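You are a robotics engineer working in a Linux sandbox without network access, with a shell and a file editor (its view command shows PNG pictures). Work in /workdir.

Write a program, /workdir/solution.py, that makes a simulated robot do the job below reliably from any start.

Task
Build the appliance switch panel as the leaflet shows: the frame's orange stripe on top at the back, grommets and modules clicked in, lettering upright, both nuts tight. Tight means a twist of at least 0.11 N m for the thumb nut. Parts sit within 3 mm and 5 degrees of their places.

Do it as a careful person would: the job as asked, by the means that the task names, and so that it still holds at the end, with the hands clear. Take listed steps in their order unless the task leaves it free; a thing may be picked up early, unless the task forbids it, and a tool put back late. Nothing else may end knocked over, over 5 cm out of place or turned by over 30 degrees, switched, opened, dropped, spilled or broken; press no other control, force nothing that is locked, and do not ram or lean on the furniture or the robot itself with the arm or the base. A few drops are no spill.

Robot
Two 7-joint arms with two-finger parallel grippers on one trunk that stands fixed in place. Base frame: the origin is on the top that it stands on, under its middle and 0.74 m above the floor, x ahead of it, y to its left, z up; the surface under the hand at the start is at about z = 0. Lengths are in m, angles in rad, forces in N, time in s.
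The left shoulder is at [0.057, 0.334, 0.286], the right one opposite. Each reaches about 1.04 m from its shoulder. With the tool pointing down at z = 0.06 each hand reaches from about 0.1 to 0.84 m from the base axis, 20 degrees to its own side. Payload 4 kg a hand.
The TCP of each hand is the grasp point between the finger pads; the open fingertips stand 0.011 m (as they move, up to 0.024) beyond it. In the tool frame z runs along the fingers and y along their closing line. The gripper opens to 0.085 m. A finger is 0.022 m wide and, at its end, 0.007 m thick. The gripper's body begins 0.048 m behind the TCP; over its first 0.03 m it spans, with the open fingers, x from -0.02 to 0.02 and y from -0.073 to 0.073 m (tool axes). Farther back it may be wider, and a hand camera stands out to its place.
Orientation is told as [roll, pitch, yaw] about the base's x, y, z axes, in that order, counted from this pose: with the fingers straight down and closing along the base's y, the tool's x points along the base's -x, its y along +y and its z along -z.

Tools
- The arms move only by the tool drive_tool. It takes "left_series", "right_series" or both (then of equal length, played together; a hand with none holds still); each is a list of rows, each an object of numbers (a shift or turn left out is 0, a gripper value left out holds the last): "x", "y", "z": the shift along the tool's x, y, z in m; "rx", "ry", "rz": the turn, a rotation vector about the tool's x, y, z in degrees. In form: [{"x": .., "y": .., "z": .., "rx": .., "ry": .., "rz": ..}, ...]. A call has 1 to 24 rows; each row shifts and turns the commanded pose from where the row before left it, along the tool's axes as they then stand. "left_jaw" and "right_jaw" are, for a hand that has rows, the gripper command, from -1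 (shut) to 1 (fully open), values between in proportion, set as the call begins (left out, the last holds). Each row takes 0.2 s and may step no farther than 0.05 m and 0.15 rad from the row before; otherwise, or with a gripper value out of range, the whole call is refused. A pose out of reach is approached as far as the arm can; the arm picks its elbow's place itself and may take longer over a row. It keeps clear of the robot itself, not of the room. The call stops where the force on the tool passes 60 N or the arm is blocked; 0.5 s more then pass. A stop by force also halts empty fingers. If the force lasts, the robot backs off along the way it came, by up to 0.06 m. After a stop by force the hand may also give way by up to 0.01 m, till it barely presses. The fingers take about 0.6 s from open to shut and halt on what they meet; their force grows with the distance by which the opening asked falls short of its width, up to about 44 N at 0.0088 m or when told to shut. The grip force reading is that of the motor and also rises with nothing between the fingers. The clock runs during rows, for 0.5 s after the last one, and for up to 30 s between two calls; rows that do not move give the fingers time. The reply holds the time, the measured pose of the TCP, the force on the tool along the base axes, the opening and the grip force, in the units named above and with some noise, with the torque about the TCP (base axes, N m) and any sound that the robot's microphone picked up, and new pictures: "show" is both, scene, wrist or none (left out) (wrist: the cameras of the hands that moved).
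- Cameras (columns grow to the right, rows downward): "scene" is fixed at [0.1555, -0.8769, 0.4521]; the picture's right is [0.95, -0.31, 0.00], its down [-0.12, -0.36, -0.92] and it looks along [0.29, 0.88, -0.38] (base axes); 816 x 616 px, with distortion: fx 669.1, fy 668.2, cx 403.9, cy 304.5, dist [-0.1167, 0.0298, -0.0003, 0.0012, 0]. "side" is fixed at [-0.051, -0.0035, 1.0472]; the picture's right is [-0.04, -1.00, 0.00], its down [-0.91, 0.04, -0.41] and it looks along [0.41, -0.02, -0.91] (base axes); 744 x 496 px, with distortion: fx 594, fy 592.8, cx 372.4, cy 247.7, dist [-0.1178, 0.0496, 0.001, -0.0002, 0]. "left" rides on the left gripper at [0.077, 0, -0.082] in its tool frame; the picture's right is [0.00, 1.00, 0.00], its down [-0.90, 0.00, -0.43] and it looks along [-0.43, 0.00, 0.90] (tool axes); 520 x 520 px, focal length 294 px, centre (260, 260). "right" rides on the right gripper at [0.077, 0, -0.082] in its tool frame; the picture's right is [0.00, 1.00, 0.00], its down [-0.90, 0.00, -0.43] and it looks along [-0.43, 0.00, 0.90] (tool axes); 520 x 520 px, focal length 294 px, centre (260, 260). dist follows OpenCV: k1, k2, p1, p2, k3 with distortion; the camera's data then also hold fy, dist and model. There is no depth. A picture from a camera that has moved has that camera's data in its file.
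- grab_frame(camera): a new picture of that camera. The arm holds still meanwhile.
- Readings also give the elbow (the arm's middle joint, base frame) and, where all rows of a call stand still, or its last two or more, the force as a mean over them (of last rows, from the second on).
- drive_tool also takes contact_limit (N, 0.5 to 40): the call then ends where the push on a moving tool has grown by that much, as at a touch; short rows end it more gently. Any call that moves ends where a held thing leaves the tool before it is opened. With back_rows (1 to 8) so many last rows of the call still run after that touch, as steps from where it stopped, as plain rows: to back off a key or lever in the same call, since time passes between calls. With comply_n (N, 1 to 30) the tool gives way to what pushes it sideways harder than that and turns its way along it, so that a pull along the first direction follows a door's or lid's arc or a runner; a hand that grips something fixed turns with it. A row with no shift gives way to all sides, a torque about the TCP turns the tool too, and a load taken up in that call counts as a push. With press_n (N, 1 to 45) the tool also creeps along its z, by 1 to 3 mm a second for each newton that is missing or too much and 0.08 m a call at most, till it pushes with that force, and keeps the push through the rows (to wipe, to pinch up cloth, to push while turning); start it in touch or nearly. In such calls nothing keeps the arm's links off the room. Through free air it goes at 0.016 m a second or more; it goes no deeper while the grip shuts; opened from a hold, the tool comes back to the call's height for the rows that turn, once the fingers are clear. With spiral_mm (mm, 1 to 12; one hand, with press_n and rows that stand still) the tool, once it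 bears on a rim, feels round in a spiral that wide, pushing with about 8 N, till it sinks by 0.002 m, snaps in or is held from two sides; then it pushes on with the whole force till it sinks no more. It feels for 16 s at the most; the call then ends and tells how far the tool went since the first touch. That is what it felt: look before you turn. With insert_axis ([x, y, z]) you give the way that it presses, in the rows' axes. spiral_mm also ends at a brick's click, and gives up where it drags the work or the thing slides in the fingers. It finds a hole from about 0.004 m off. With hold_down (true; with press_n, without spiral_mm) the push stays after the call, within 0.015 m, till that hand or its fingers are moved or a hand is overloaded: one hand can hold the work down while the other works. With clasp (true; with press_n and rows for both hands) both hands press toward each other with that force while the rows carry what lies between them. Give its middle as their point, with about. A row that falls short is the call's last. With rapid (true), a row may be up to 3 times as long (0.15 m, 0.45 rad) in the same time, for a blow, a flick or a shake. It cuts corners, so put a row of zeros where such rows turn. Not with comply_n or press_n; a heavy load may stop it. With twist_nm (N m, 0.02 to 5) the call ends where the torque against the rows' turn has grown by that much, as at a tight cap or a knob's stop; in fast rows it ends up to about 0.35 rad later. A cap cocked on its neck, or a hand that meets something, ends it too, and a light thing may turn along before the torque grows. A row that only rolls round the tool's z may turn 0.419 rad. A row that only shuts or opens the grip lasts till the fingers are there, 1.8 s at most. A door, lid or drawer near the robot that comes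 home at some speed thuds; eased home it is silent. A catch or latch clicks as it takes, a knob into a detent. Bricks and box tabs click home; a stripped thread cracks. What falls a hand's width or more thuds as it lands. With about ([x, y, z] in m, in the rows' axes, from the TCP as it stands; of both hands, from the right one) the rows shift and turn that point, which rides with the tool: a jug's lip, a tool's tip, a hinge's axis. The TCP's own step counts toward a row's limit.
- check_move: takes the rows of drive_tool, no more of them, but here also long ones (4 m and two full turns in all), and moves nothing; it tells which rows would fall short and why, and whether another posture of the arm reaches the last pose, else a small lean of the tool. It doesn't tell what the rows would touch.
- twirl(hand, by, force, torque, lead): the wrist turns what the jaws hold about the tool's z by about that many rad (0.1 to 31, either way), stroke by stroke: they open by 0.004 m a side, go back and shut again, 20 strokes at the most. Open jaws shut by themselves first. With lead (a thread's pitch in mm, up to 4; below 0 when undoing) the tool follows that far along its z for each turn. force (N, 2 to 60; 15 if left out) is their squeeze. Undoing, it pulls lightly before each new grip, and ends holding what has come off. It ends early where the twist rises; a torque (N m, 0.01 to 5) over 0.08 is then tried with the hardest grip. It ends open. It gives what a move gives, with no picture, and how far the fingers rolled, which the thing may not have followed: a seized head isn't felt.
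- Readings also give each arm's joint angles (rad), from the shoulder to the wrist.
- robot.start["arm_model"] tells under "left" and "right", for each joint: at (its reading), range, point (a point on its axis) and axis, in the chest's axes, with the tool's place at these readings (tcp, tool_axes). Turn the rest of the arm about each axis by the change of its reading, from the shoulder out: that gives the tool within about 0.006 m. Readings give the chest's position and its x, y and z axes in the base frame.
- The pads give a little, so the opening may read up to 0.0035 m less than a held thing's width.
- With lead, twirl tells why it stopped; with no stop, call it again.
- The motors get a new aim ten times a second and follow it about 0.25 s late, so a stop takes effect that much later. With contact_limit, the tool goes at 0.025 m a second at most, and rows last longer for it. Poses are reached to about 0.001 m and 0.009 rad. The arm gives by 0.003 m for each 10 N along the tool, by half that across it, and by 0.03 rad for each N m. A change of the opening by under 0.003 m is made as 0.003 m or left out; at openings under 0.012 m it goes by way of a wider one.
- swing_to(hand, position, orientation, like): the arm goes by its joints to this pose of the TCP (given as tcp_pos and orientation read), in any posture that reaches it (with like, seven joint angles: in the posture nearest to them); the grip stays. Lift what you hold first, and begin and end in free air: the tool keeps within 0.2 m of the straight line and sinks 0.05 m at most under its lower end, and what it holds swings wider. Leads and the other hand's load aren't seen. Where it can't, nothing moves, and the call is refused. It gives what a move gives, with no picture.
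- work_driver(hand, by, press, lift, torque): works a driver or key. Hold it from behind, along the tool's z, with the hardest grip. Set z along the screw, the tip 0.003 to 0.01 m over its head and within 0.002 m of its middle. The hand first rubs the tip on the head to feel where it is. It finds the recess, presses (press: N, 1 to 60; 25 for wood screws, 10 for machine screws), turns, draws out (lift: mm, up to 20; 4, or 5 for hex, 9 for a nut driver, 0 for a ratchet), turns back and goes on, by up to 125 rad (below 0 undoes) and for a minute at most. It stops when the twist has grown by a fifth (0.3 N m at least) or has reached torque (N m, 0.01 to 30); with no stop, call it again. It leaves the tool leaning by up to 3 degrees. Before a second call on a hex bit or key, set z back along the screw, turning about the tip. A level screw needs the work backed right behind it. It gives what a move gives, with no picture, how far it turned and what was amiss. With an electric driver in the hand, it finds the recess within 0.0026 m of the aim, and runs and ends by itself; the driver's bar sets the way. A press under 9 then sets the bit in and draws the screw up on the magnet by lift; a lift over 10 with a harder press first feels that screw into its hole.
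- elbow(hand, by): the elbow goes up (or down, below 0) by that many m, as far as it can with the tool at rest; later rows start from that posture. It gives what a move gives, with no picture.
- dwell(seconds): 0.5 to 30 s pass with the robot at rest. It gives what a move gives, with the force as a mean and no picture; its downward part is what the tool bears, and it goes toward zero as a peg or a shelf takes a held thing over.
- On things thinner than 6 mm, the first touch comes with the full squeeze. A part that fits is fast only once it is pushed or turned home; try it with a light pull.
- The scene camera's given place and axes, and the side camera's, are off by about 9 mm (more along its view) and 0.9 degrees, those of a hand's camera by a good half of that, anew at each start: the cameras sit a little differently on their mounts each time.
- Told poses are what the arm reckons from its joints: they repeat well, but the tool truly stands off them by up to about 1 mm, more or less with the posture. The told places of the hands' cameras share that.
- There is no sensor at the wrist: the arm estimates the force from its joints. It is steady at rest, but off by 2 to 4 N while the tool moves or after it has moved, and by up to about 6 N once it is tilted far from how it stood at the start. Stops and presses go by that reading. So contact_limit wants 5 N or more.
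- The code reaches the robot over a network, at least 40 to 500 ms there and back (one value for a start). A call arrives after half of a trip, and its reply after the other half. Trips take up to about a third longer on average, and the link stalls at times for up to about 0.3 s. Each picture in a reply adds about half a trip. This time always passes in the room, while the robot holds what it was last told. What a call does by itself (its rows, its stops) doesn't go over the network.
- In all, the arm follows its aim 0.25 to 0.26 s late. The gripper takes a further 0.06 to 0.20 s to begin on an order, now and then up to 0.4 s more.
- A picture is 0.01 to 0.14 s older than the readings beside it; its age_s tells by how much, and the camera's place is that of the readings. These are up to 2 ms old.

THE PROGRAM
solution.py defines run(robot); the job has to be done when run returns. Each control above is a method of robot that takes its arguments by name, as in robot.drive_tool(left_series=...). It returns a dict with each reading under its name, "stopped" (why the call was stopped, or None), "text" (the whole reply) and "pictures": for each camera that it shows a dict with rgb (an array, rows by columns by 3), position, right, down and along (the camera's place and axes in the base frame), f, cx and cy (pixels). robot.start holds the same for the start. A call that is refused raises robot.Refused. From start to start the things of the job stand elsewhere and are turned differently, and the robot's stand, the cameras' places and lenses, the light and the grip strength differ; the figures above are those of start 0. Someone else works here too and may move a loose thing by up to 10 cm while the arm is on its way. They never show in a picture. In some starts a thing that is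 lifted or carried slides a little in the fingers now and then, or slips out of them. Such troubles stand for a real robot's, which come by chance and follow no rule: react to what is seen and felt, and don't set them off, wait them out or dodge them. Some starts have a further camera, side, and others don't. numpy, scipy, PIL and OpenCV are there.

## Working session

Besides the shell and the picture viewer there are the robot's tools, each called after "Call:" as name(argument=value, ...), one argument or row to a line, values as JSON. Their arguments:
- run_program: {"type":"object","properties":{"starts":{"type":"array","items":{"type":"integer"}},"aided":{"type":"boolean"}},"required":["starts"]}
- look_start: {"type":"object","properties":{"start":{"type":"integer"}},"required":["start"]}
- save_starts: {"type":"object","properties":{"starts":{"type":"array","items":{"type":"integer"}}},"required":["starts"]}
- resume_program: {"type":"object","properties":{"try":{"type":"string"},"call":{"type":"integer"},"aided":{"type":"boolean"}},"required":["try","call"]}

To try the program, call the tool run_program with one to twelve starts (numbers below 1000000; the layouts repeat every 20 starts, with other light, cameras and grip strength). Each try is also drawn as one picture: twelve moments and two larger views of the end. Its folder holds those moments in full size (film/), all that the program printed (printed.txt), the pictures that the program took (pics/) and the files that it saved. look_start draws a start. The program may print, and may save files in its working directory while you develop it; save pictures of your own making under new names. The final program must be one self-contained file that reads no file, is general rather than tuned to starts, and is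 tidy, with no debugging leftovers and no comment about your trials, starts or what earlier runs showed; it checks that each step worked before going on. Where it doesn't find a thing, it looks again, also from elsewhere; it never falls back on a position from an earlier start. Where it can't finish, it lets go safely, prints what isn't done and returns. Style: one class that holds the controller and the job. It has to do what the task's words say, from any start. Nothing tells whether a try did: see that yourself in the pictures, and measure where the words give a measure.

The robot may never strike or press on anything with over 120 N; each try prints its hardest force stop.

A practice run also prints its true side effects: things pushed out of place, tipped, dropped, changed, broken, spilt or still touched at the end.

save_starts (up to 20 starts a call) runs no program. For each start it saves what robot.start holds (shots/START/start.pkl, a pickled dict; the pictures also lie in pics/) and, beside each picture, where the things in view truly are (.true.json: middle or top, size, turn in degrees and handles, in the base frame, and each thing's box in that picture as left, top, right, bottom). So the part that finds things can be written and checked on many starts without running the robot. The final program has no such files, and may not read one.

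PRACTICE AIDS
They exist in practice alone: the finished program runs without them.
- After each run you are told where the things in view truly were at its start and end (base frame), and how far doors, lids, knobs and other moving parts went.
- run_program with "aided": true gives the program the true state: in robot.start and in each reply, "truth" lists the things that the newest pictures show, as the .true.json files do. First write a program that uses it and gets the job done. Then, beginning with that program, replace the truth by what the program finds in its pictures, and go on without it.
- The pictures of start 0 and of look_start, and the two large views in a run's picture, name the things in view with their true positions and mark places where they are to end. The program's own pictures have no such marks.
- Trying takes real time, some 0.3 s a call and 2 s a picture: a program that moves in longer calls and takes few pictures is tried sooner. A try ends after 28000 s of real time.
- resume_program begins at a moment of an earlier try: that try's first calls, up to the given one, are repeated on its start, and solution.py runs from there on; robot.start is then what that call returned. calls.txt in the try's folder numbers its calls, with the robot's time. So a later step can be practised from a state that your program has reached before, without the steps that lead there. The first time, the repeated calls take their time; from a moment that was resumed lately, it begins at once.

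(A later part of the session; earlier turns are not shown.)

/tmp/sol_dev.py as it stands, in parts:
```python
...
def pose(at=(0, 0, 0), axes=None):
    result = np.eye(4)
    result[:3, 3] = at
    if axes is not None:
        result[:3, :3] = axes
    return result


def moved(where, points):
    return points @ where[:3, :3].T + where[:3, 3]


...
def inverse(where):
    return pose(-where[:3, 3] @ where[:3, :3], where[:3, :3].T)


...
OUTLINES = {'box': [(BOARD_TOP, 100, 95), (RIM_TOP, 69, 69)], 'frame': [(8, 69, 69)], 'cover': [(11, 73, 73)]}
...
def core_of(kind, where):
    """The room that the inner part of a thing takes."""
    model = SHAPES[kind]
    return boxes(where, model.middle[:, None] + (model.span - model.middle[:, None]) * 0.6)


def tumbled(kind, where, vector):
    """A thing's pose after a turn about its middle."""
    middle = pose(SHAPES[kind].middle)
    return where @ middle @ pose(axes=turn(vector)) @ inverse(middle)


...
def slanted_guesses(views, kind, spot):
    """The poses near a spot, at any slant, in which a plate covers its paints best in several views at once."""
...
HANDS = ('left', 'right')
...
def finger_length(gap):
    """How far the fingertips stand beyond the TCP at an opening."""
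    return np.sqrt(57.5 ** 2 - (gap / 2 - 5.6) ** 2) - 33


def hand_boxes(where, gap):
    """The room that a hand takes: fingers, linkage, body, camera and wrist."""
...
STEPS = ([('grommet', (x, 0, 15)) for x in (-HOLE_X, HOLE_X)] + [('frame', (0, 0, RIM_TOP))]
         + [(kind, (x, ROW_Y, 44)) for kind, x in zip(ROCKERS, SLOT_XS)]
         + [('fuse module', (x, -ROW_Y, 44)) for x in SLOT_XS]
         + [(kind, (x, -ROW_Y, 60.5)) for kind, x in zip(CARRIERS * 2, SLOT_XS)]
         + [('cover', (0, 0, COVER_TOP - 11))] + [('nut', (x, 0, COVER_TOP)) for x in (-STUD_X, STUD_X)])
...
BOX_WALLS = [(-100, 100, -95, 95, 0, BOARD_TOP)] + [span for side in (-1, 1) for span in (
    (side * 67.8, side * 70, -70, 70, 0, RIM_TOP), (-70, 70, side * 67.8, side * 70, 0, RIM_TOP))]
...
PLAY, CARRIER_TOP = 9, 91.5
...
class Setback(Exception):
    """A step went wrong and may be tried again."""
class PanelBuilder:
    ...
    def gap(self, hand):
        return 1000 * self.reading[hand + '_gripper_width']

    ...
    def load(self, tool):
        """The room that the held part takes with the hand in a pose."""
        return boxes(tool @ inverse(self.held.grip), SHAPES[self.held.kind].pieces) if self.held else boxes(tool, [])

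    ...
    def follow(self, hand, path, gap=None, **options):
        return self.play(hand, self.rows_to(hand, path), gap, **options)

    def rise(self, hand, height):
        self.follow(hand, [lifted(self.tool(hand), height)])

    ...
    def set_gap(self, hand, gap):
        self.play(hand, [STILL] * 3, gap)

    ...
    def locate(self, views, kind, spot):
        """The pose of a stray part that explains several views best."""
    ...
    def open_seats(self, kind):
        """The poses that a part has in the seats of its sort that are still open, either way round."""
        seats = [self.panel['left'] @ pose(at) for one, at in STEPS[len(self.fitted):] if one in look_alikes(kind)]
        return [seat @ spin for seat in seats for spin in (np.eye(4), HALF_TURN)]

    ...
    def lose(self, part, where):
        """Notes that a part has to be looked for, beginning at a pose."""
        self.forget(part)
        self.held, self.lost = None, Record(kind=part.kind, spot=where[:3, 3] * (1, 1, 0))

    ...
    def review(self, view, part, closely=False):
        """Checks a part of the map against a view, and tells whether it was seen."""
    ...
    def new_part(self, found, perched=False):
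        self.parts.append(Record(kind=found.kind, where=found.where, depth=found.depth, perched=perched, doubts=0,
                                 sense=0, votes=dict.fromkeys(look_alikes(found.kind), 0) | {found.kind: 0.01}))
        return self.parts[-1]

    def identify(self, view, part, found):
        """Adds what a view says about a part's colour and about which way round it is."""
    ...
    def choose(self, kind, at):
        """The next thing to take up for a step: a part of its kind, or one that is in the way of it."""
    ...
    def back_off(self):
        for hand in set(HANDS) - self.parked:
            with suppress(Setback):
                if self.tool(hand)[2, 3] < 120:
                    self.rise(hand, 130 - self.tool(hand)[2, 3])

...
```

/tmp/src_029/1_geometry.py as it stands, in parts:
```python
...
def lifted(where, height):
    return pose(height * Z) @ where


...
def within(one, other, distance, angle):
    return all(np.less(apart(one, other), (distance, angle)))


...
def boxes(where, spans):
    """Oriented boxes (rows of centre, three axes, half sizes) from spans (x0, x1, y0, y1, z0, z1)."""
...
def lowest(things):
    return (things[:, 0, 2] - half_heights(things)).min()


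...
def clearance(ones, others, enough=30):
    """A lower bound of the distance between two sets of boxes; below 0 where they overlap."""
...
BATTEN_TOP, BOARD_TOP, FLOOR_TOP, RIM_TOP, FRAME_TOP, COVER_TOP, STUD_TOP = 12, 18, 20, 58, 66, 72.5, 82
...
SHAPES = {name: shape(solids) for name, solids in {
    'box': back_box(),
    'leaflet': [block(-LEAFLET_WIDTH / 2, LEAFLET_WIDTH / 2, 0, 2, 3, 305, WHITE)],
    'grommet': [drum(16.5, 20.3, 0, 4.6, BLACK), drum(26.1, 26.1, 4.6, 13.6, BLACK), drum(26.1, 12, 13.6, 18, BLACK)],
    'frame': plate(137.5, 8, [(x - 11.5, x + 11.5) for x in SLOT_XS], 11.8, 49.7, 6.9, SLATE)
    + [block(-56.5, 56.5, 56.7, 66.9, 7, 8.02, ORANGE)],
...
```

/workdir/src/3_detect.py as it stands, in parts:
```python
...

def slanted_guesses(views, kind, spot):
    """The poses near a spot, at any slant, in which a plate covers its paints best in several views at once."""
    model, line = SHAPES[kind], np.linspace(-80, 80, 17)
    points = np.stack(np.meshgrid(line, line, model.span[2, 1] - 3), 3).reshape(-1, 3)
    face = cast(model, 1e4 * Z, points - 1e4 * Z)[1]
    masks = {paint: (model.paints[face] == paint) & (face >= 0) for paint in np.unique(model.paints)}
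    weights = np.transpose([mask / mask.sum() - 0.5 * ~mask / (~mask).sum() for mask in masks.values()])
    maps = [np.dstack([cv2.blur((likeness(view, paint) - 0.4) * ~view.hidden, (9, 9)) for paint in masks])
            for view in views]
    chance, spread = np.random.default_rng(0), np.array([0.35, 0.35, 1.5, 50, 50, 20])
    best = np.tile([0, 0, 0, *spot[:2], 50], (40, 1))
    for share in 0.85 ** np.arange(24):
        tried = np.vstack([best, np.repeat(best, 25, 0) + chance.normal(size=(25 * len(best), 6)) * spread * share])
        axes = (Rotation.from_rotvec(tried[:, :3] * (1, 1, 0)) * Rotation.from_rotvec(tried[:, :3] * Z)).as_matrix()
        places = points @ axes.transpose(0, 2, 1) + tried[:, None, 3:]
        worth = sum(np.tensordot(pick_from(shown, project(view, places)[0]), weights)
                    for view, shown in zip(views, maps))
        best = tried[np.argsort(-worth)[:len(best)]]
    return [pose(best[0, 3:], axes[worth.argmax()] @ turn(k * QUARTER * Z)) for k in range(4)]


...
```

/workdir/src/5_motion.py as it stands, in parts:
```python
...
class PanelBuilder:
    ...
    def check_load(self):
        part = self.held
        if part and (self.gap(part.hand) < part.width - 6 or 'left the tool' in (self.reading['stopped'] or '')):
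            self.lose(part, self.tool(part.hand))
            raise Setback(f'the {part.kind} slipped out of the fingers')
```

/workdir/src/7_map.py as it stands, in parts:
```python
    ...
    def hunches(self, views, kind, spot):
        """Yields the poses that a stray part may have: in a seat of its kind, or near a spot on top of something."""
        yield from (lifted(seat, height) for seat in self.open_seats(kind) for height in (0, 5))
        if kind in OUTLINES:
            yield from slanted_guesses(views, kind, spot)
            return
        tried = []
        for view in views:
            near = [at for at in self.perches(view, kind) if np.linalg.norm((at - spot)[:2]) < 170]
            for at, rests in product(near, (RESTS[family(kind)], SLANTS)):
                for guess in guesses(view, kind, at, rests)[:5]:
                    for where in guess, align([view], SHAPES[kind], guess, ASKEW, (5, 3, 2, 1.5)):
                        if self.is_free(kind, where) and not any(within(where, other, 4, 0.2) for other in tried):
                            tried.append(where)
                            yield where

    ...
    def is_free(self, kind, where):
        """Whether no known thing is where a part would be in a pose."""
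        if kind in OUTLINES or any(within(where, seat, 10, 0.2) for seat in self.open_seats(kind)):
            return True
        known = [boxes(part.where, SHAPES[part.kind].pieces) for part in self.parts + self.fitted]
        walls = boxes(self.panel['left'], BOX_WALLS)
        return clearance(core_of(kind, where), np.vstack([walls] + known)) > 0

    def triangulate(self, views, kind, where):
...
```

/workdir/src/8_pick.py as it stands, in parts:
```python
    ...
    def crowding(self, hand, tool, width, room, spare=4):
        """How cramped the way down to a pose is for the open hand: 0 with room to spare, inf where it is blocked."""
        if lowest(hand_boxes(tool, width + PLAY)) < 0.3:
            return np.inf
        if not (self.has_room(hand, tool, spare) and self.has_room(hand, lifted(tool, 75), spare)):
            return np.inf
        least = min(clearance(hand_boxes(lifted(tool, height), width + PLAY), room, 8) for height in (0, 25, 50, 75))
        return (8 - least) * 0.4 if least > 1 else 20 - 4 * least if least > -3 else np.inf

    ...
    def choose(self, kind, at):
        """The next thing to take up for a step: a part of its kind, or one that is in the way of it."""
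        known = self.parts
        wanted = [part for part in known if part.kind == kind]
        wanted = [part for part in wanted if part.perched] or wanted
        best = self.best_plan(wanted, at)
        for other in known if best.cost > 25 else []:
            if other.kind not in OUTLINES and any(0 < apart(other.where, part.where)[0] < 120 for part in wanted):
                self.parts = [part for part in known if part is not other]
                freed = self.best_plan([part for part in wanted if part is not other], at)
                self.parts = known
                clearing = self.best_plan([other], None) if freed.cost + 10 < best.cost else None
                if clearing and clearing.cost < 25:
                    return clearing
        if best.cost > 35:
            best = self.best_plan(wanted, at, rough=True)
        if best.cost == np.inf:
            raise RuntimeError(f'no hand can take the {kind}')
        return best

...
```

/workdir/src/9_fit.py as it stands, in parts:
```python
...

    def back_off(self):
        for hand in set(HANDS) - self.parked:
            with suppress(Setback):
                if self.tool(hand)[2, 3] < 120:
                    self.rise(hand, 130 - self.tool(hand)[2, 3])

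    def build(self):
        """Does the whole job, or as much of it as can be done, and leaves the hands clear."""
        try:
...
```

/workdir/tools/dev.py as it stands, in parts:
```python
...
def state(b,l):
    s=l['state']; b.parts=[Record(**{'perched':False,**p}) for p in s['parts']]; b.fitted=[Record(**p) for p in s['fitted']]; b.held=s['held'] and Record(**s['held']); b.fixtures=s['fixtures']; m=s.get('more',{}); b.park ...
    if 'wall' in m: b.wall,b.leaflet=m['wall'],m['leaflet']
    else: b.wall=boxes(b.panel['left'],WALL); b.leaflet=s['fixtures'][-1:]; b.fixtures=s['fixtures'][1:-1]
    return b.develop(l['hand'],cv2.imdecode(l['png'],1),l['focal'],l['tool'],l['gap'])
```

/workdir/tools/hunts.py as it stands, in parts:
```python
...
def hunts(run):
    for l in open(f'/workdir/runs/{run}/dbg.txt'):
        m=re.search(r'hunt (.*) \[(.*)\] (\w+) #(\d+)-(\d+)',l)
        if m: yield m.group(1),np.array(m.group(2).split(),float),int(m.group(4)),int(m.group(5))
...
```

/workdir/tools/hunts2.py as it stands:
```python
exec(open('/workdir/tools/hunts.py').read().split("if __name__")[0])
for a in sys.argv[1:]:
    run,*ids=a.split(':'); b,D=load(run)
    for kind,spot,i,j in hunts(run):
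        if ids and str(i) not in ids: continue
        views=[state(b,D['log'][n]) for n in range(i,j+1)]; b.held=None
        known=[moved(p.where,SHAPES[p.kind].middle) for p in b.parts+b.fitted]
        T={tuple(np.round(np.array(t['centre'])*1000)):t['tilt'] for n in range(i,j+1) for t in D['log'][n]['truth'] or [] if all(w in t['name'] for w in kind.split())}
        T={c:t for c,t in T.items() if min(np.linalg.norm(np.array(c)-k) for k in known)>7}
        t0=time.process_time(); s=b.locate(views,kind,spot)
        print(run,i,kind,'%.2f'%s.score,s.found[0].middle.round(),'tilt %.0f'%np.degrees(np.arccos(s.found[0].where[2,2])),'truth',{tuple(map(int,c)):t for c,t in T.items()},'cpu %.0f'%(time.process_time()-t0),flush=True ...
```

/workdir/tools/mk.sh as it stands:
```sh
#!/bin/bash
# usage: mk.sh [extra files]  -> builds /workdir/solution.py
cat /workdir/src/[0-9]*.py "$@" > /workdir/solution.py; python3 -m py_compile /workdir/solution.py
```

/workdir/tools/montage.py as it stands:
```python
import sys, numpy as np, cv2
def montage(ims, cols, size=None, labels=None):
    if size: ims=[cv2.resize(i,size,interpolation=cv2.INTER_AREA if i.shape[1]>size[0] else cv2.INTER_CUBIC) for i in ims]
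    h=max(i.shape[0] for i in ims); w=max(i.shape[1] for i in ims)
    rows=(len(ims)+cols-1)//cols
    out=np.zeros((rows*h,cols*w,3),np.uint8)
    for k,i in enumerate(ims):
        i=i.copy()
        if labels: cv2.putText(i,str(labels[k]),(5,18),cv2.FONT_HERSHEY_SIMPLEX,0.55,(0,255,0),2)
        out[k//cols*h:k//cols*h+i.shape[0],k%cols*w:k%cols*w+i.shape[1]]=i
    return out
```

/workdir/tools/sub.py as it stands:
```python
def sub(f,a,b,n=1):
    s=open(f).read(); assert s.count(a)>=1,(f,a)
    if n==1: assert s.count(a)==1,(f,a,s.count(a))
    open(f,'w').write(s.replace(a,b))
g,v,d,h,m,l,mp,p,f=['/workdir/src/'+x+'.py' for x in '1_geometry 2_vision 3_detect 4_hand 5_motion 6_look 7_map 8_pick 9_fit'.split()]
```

```bash
cd /workdir; cat > /tmp/e.py <<'E'
exec(open('/workdir/tools/sub.py').read())
sub(d,'''def slanted_guesses(views, kind, spot):
    """The poses near a spot, at any slant, in which a plate covers its paints best in several views at once."""''','''def slanted_guesses(views, kind, spot, height):
    """The poses near a spot and a height, at any slant, in which a plate covers its paints best in several views."""''')
sub(d,"np.random.default_rng(0), np.array","np.random.default_rng(height), np.array")
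sub(d,"[0, 0, 0, *spot[:2], 50]","[0, 0, 0, *spot[:2], height]")
sub(mp,"""            yield from slanted_guesses(views, kind, spot)
            return
""","""            yield from (where for height in (70, 20, 45, 90) for where in slanted_guesses(views, kind, spot, height))
            return
        yield from (tumbled(kind, lifted(seat, 10), 0.7 * X) for seat in self.open_seats(kind))
""")
sub(mp,"""        if kind in OUTLINES or any(within(where, seat, 10, 0.2) for seat in self.open_seats(kind)):
            return True
        known = [boxes(part.where, SHAPES[part.kind].pieces) for part in self.parts + self.fitted]
        walls = boxes(self.panel['left'], BOX_WALLS)
        return clearance(core_of(kind, where), np.vstack([walls] + known)) > 0
""","""        if kind in OUTLINES or any(within(where, seat, 22, 1) for seat in self.open_seats(kind)):
            return True
        known = [boxes(part.where, SHAPES[part.kind].pieces) for part in self.parts + self.fitted]
        battens = [boxes(lifted(part.where, -BATTEN_TOP), SHAPES[part.kind].span)
                   for part in self.parts if part.kind in OUTLINES]
        walls = boxes(self.panel['left'], BOX_WALLS)
        return clearance(core_of(kind, where), np.vstack([walls] + known + battens)) > 0
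""")
sub(p,"""        if lowest(hand_boxes(tool, width + PLAY)) < 0.3:
            return np.inf
""","""        half, tip = (width + PLAY) / 2, finger_length(width)
        between = boxes(tool, [(-11, 11, -half, half, tip - 30, tip)])
        if lowest(hand_boxes(tool, width + PLAY)) < 0.3 or clearance(between, self.fixtures) < -3:
            return np.inf
""")
sub(p,"""            raise RuntimeError(f'no hand can take the {kind}')""","""            self.lose(wanted[0], wanted[0].where)
            raise Setback(f'no hand can take the {kind} as it seems to lie')""")
sub(m,"""            self.lose(part, self.tool(part.hand))
            raise Setback""","""            self.lose(part, self.tool(part.hand))
            # Fingers that still bear on something are caught on it.
            if self.gap(part.hand) > part.width - 6:
                self.set_gap(part.hand, part.width + PLAY)
            raise Setback""")
sub(f,"""    def back_off(self):
        for hand in set(HANDS) - self.parked:
            with suppress(Setback):
                if self.tool(hand)[2, 3] < 120:
                    self.rise(hand, 130 - self.tool(hand)[2, 3])
""","""    def back_off(self):
        \"\"\"Takes the hands gently up from among the things on the bench.\"\"\"
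        for hand in set(HANDS) - self.parked:
            tool = self.tool(hand)
            with suppress(Setback):
                if tool[2, 3] < 120:
                    self.follow(hand, [lifted(tool, 130 - tool[2, 3])], contact_limit=30)
""")
E
python3 /tmp/e.py; grep -n "BATTEN_TOP =\|BATTEN_TOP," src/1_geometry.py; sed -n '/^def clearance/,/^def /p;/^def within/,/^def /p' src/1_geometry.py; export OMP_NUM_THREADS=1; timeout 560 python3 tools/hunts2.py 029_start114:97:111 029_start117:68:82 029_start122:37:56 029_start131:13:20:27
```

```text
253:BATTEN_TOP, BOARD_TOP, FLOOR_TOP, RIM_TOP, FRAME_TOP, COVER_TOP, STUD_TOP = 12, 18, 20, 58, 66, 72.5, 82
def within(one, other, distance, angle):
    return all(np.less(apart(one, other), (distance, angle)))


def angle_between(one, other):
def clearance(ones, others, enough=30):
    """A lower bound of the distance between two sets of boxes; below 0 where they overlap."""
    reach = np.linalg.norm(ones[:, 4], axis=1)[:, None]
    local = np.einsum('ijk,jlk->ijl', ones[:, None, 0] - others[:, 0], others[:, 1:4])
    i, j = np.nonzero((np.abs(local) - others[:, 4]).max(2) < reach + enough)
    if not len(i):
        return enough
    a, b = ones[i], others[j]
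    crossed = np.cross(a[:, 1:4, None], b[:, None, 1:4]).reshape(-1, 9, 3)
    axes = np.concatenate([a[:, 1:4], b[:, 1:4], crossed], 1)
    length = np.linalg.norm(axes, axis=2)
    gap = np.abs(axes @ (a[:, 0] - b[:, 0])[..., None])
    for side in (a, b):
        gap -= np.abs(axes @ side[:, 1:4].transpose(0, 2, 1)) @ side[:, 4, :, None]
    gap = np.where(length > 1e-3, gap[..., 0] / np.maximum(length, 1e-3), -np.inf)
    return min(gap.max(1).min(), enough)


def keeps_clear(margins):
029_start114 97 brown carrier 0.16 [334. -80.  77.] tilt 4 truth {(10, -278, 6): 90} cpu 3
029_start114 111 brown carrier 0.35 [ 349. -286.   -0.] tilt 171 truth {(10, -278, 6): 90} cpu 35
029_start117 68 brown carrier 0.49 [331.  49.  85.] tilt 45 truth {(331, 48, 86): 45} cpu 35
029_start117 82 brown carrier 0.30 [ 470. -200.   17.] tilt 90 truth {(331, 48, 86): 45} cpu 36
029_start122 37 frame 0.68 [262.  49.  67.] tilt 28 truth {(263, 49, 67): 27} cpu 3
029_start122 56 frame 0.63 [262.  49.  67.] tilt 27 truth {(263, 49, 67): 27} cpu 14
029_start131 13 grommet 0.71 [439.  54.   9.] tilt 12 truth {(440, 54, 9): 180} cpu 5
029_start131 20 grommet 0.66 [313. 134.  25.] tilt 8 truth {(314, 134, 27): 163} cpu 9
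029_start131 27 grommet 0.67 [314. 136.  26.] tilt 8 truth {(315, 135, 27): 177} cpu 2
```

```bash
cd /workdir; cat > tools/hunts3.py <<'E'
exec(open('/workdir/tools/hunts.py').read().split("if __name__")[0])
for d in sorted(glob.glob('/workdir/runs/%s_*'%sys.argv[1])):
    run=d.split('/')[-1]; H=[h for h in hunts(run) if h[0]=='grommet']
    if not H: continue
    b,D=load(run)
    for kind,spot,i,j in H[:4]:
        views=[state(b,D['log'][n]) for n in range(i,j+1)]; b.held=None
        known=[moved(p.where,SHAPES[p.kind].middle) for p in b.parts+b.fitted]
        T={tuple(np.round(np.array(t['centre'])*1000)):t['tilt'] for n in range(i,j+1) for t in D['log'][n]['truth'] or [] if all(w in t['name'] for w in kind.split())}
        T={c:t for c,t in T.items() if min(np.linalg.norm(np.array(c)-k) for k in known)>7}
        best=b.locate(views,kind,spot); part=b.new_part(best.found[0],perched=True)
        for view,found in zip(best.views,best.found): found.where=part.where; b.identify(view,part,found)
        print(run,i,'%.2f'%best.score,best.found[0].middle.round(),'tilt %.0f sense %.2f'%(np.degrees(np.arccos(part.where[2,2])),part.sense),'truth',{tuple(map(int,c)):t for c,t in T.items()},flush=True)
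E
export OMP_NUM_THREADS=1; timeout 570 python3 tools/hunts3.py 029
```

```text
029_start112 26 0.88 [366.  34.  25.] tilt 1 sense 1.14 truth {(365, 34, 25): 0}
029_start113 19 0.79 [279. 123.  28.] tilt 176 sense 0.88 truth {(279, 123, 29): 180}
029_start113 30 0.68 [327. 509.  14.] tilt 92 sense 0.00 truth {(327, 509, 13): 90}
029_start115 19 0.85 [354. 148.  29.] tilt 1 sense 1.45 truth {(354, 147, 29): 0}
029_start115 27 0.87 [ 315. -108.    9.] tilt 1 sense 1.26 truth {(314, -107, 9): 0}
029_start116 13 0.77 [390. 109.  27.] tilt 179 sense 1.07 truth {(390, 110, 29): 180}
029_start116 25 0.63 [390. 138.  33.] tilt 93 sense 0.00 truth {(391, 139, 33): 90}
029_start117 21 0.91 [247.  -1.   9.] tilt 1 sense 1.08 truth {(247, -1, 9): 0}
029_start118 14 0.81 [327.  63.  28.] tilt 179 sense 1.07 truth {(327, 62, 29): 180}
029_start118 20 0.72 [327.  64.  28.] tilt 178 sense 0.64 truth {(327, 64, 29): 180}
029_start118 26 0.70 [327.  65.  28.] tilt 173 sense 0.37 truth {(327, 64, 29): 180}
029_start118 32 0.65 [329.  64.  28.] tilt 174 sense 0.39 truth {(329, 64, 29): 180}
029_start119 19 0.84 [340. -78.  27.] tilt 3 sense 0.48 truth {(340, -77, 27): 0}
029_start131 13 0.71 [439.  54.   9.] tilt 168 sense 0.40 truth {(440, 54, 9): 180}
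029_start131 20 0.66 [313. 134.  25.] tilt 172 sense 0.23 truth {(314, 134, 27): 163}
029_start131 27 0.67 [314. 136.  26.] tilt 172 sense 0.32 truth {(315, 135, 27): 177}
029_start131 34 0.68 [313. 136.  24.] tilt 166 sense 0.10 truth {(315, 136, 27): 179}
```

```bash
cd /workdir; cat > /tmp/e.py <<'E'
exec(open('/workdir/tools/sub.py').read())
sub(mp,"""        if kind in OUTLINES or any(within(where, seat, 22, 1) for seat in self.open_seats(kind)):
""","""        middle = pose(SHAPES[kind].middle)
        if kind in OUTLINES or any(within(where @ middle, seat @ middle, 14, 1) for seat in self.open_seats(kind)):
""")
E
python3 /tmp/e.py; cat > /tmp/a.py <<'E'
exec(open('/workdir/tools/dev.py').read())
for run,i,kind,spot in (('029_start117',68,'brown carrier',(334,48,0)),('029_start122',37,'frame',(296,59,0)),('029_start118',42,'grommet',(329,65,0)),('029_start118',14,'grommet',(329,65,0)),('029_start131',133,'fuse module',(607,-169,0))):
    b,D=load(run); views=[state(b,D['log'][n]) for n in range(i,i+5)]; b.held=None
    best=b.locate(views,kind,np.array(spot,float)); part=b.new_part(best.found[0],perched=True)
    for view,found in zip(best.views,best.found): found.where=part.where; b.identify(view,part,found)
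    at=STEPS[len(b.fitted)][1]
    print(run,'%.2f'%best.score,part.kind,moved(inverse(b.panel['left']),best.found[0].middle).round(),part.where[2,2].round(2))
    try:
        r=b.choose(kind,at); T=inverse(b.panel[r.hand])@r.tool; print('   ',r.hand,r.aim,'%.1f'%r.cost,r.width,T[:3,3],T[:3,2],T[:3,1])
    except Setback as e: print('   ',e)
b,D=load('029_start131')
for i in (43,55,57):
    v=state(b,D['log'][i]); part=[p for p in b.parts if p.kind=='grommet' and abs(p.where[0,3]-465)<5][0]; a=part.where[2,2],part.sense
    print(i,a,b.review(v,part,closely=True),part.where[2,2],part.sense)
E
OMP_NUM_THREADS=1 python3 /tmp/a.py
```

```text
029_start117 0.49 brown carrier [-38. -35.  85.] 0.71
    left stand 11.5 12 [-38.01 -36.34 108.92] [-0.02  0.   -1.  ] [ 1.    0.01 -0.02]
029_start122 0.68 frame [11. -3. 67.] 0.89
    left fit 0.0 55 [  4.48 -27.06  91.72] [ 0.37 -0.28 -0.89] [0.93 0.12 0.35]
029_start118 0.70 grommet [-55. -36.  27.] -0.99
    left free 61.5 26.63813729577197 [-46.92 -36.53  48.76] [-0.34  0.   -0.94] [-0. -1. -0.]
029_start118 0.81 grommet [-53. -38.  28.] -1.0
    left stand 46.9 26 [-52.63 -25.8   47.67] [-0.01 -0.5  -0.87] [ 1.    0.01 -0.02]
029_start131 0.69 fuse module [167. 277.  15.] 0.08
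    no hand can take the fuse module as it seems to lie
43 (np.float64(-0.9999999896585716), np.float64(0.08922242666128749)) True -0.9999999482750894 0.4690899920715954
55 (np.float64(-0.9999999833671048), np.float64(0.03839260078163597)) True -0.9999999483629395 0.4628897034905311
57 (np.float64(1.0), np.float64(0.04445321011409838)) True -0.9999985639289579 0.3251770582843891
```

```bash
cd /workdir; export OMP_NUM_THREADS=1; awk 'length>120{print FILENAME": "FNR}' src/*.py; timeout 500 python3 tools/sim.py 0.3 0 027_start44 025_start9 | tail -8; cat tools/debug.py tools/drops.py > /tmp/extra.py; echo "CHANCE = {'grommet':0.45,'frame':0.35,'rocker':0.25,'module':0.25,'carrier':0.35,'cover':0.3,'nut':0.5}" >> /tmp/extra.py; tools/mk.sh /tmp/extra.py
```

```text
  215 surveyed
Trying again, since the green rocker cannot be fitted in this grip.
Trying again, since the green rocker cannot be fitted in this grip.
Trying again, since the fuse module cannot be fitted in this grip.
Trying again, since the red carrier cannot be fitted in this grip.
Trying again, since the red carrier cannot be fitted in this grip.
The panel is built.
   fitted 18 t 1152 picks 35 {'calls': 467, 'rows': 2354, 'elbow': 0, 'swing': 59, 'short': 0} leaflet clearance 11 cpu 18
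```

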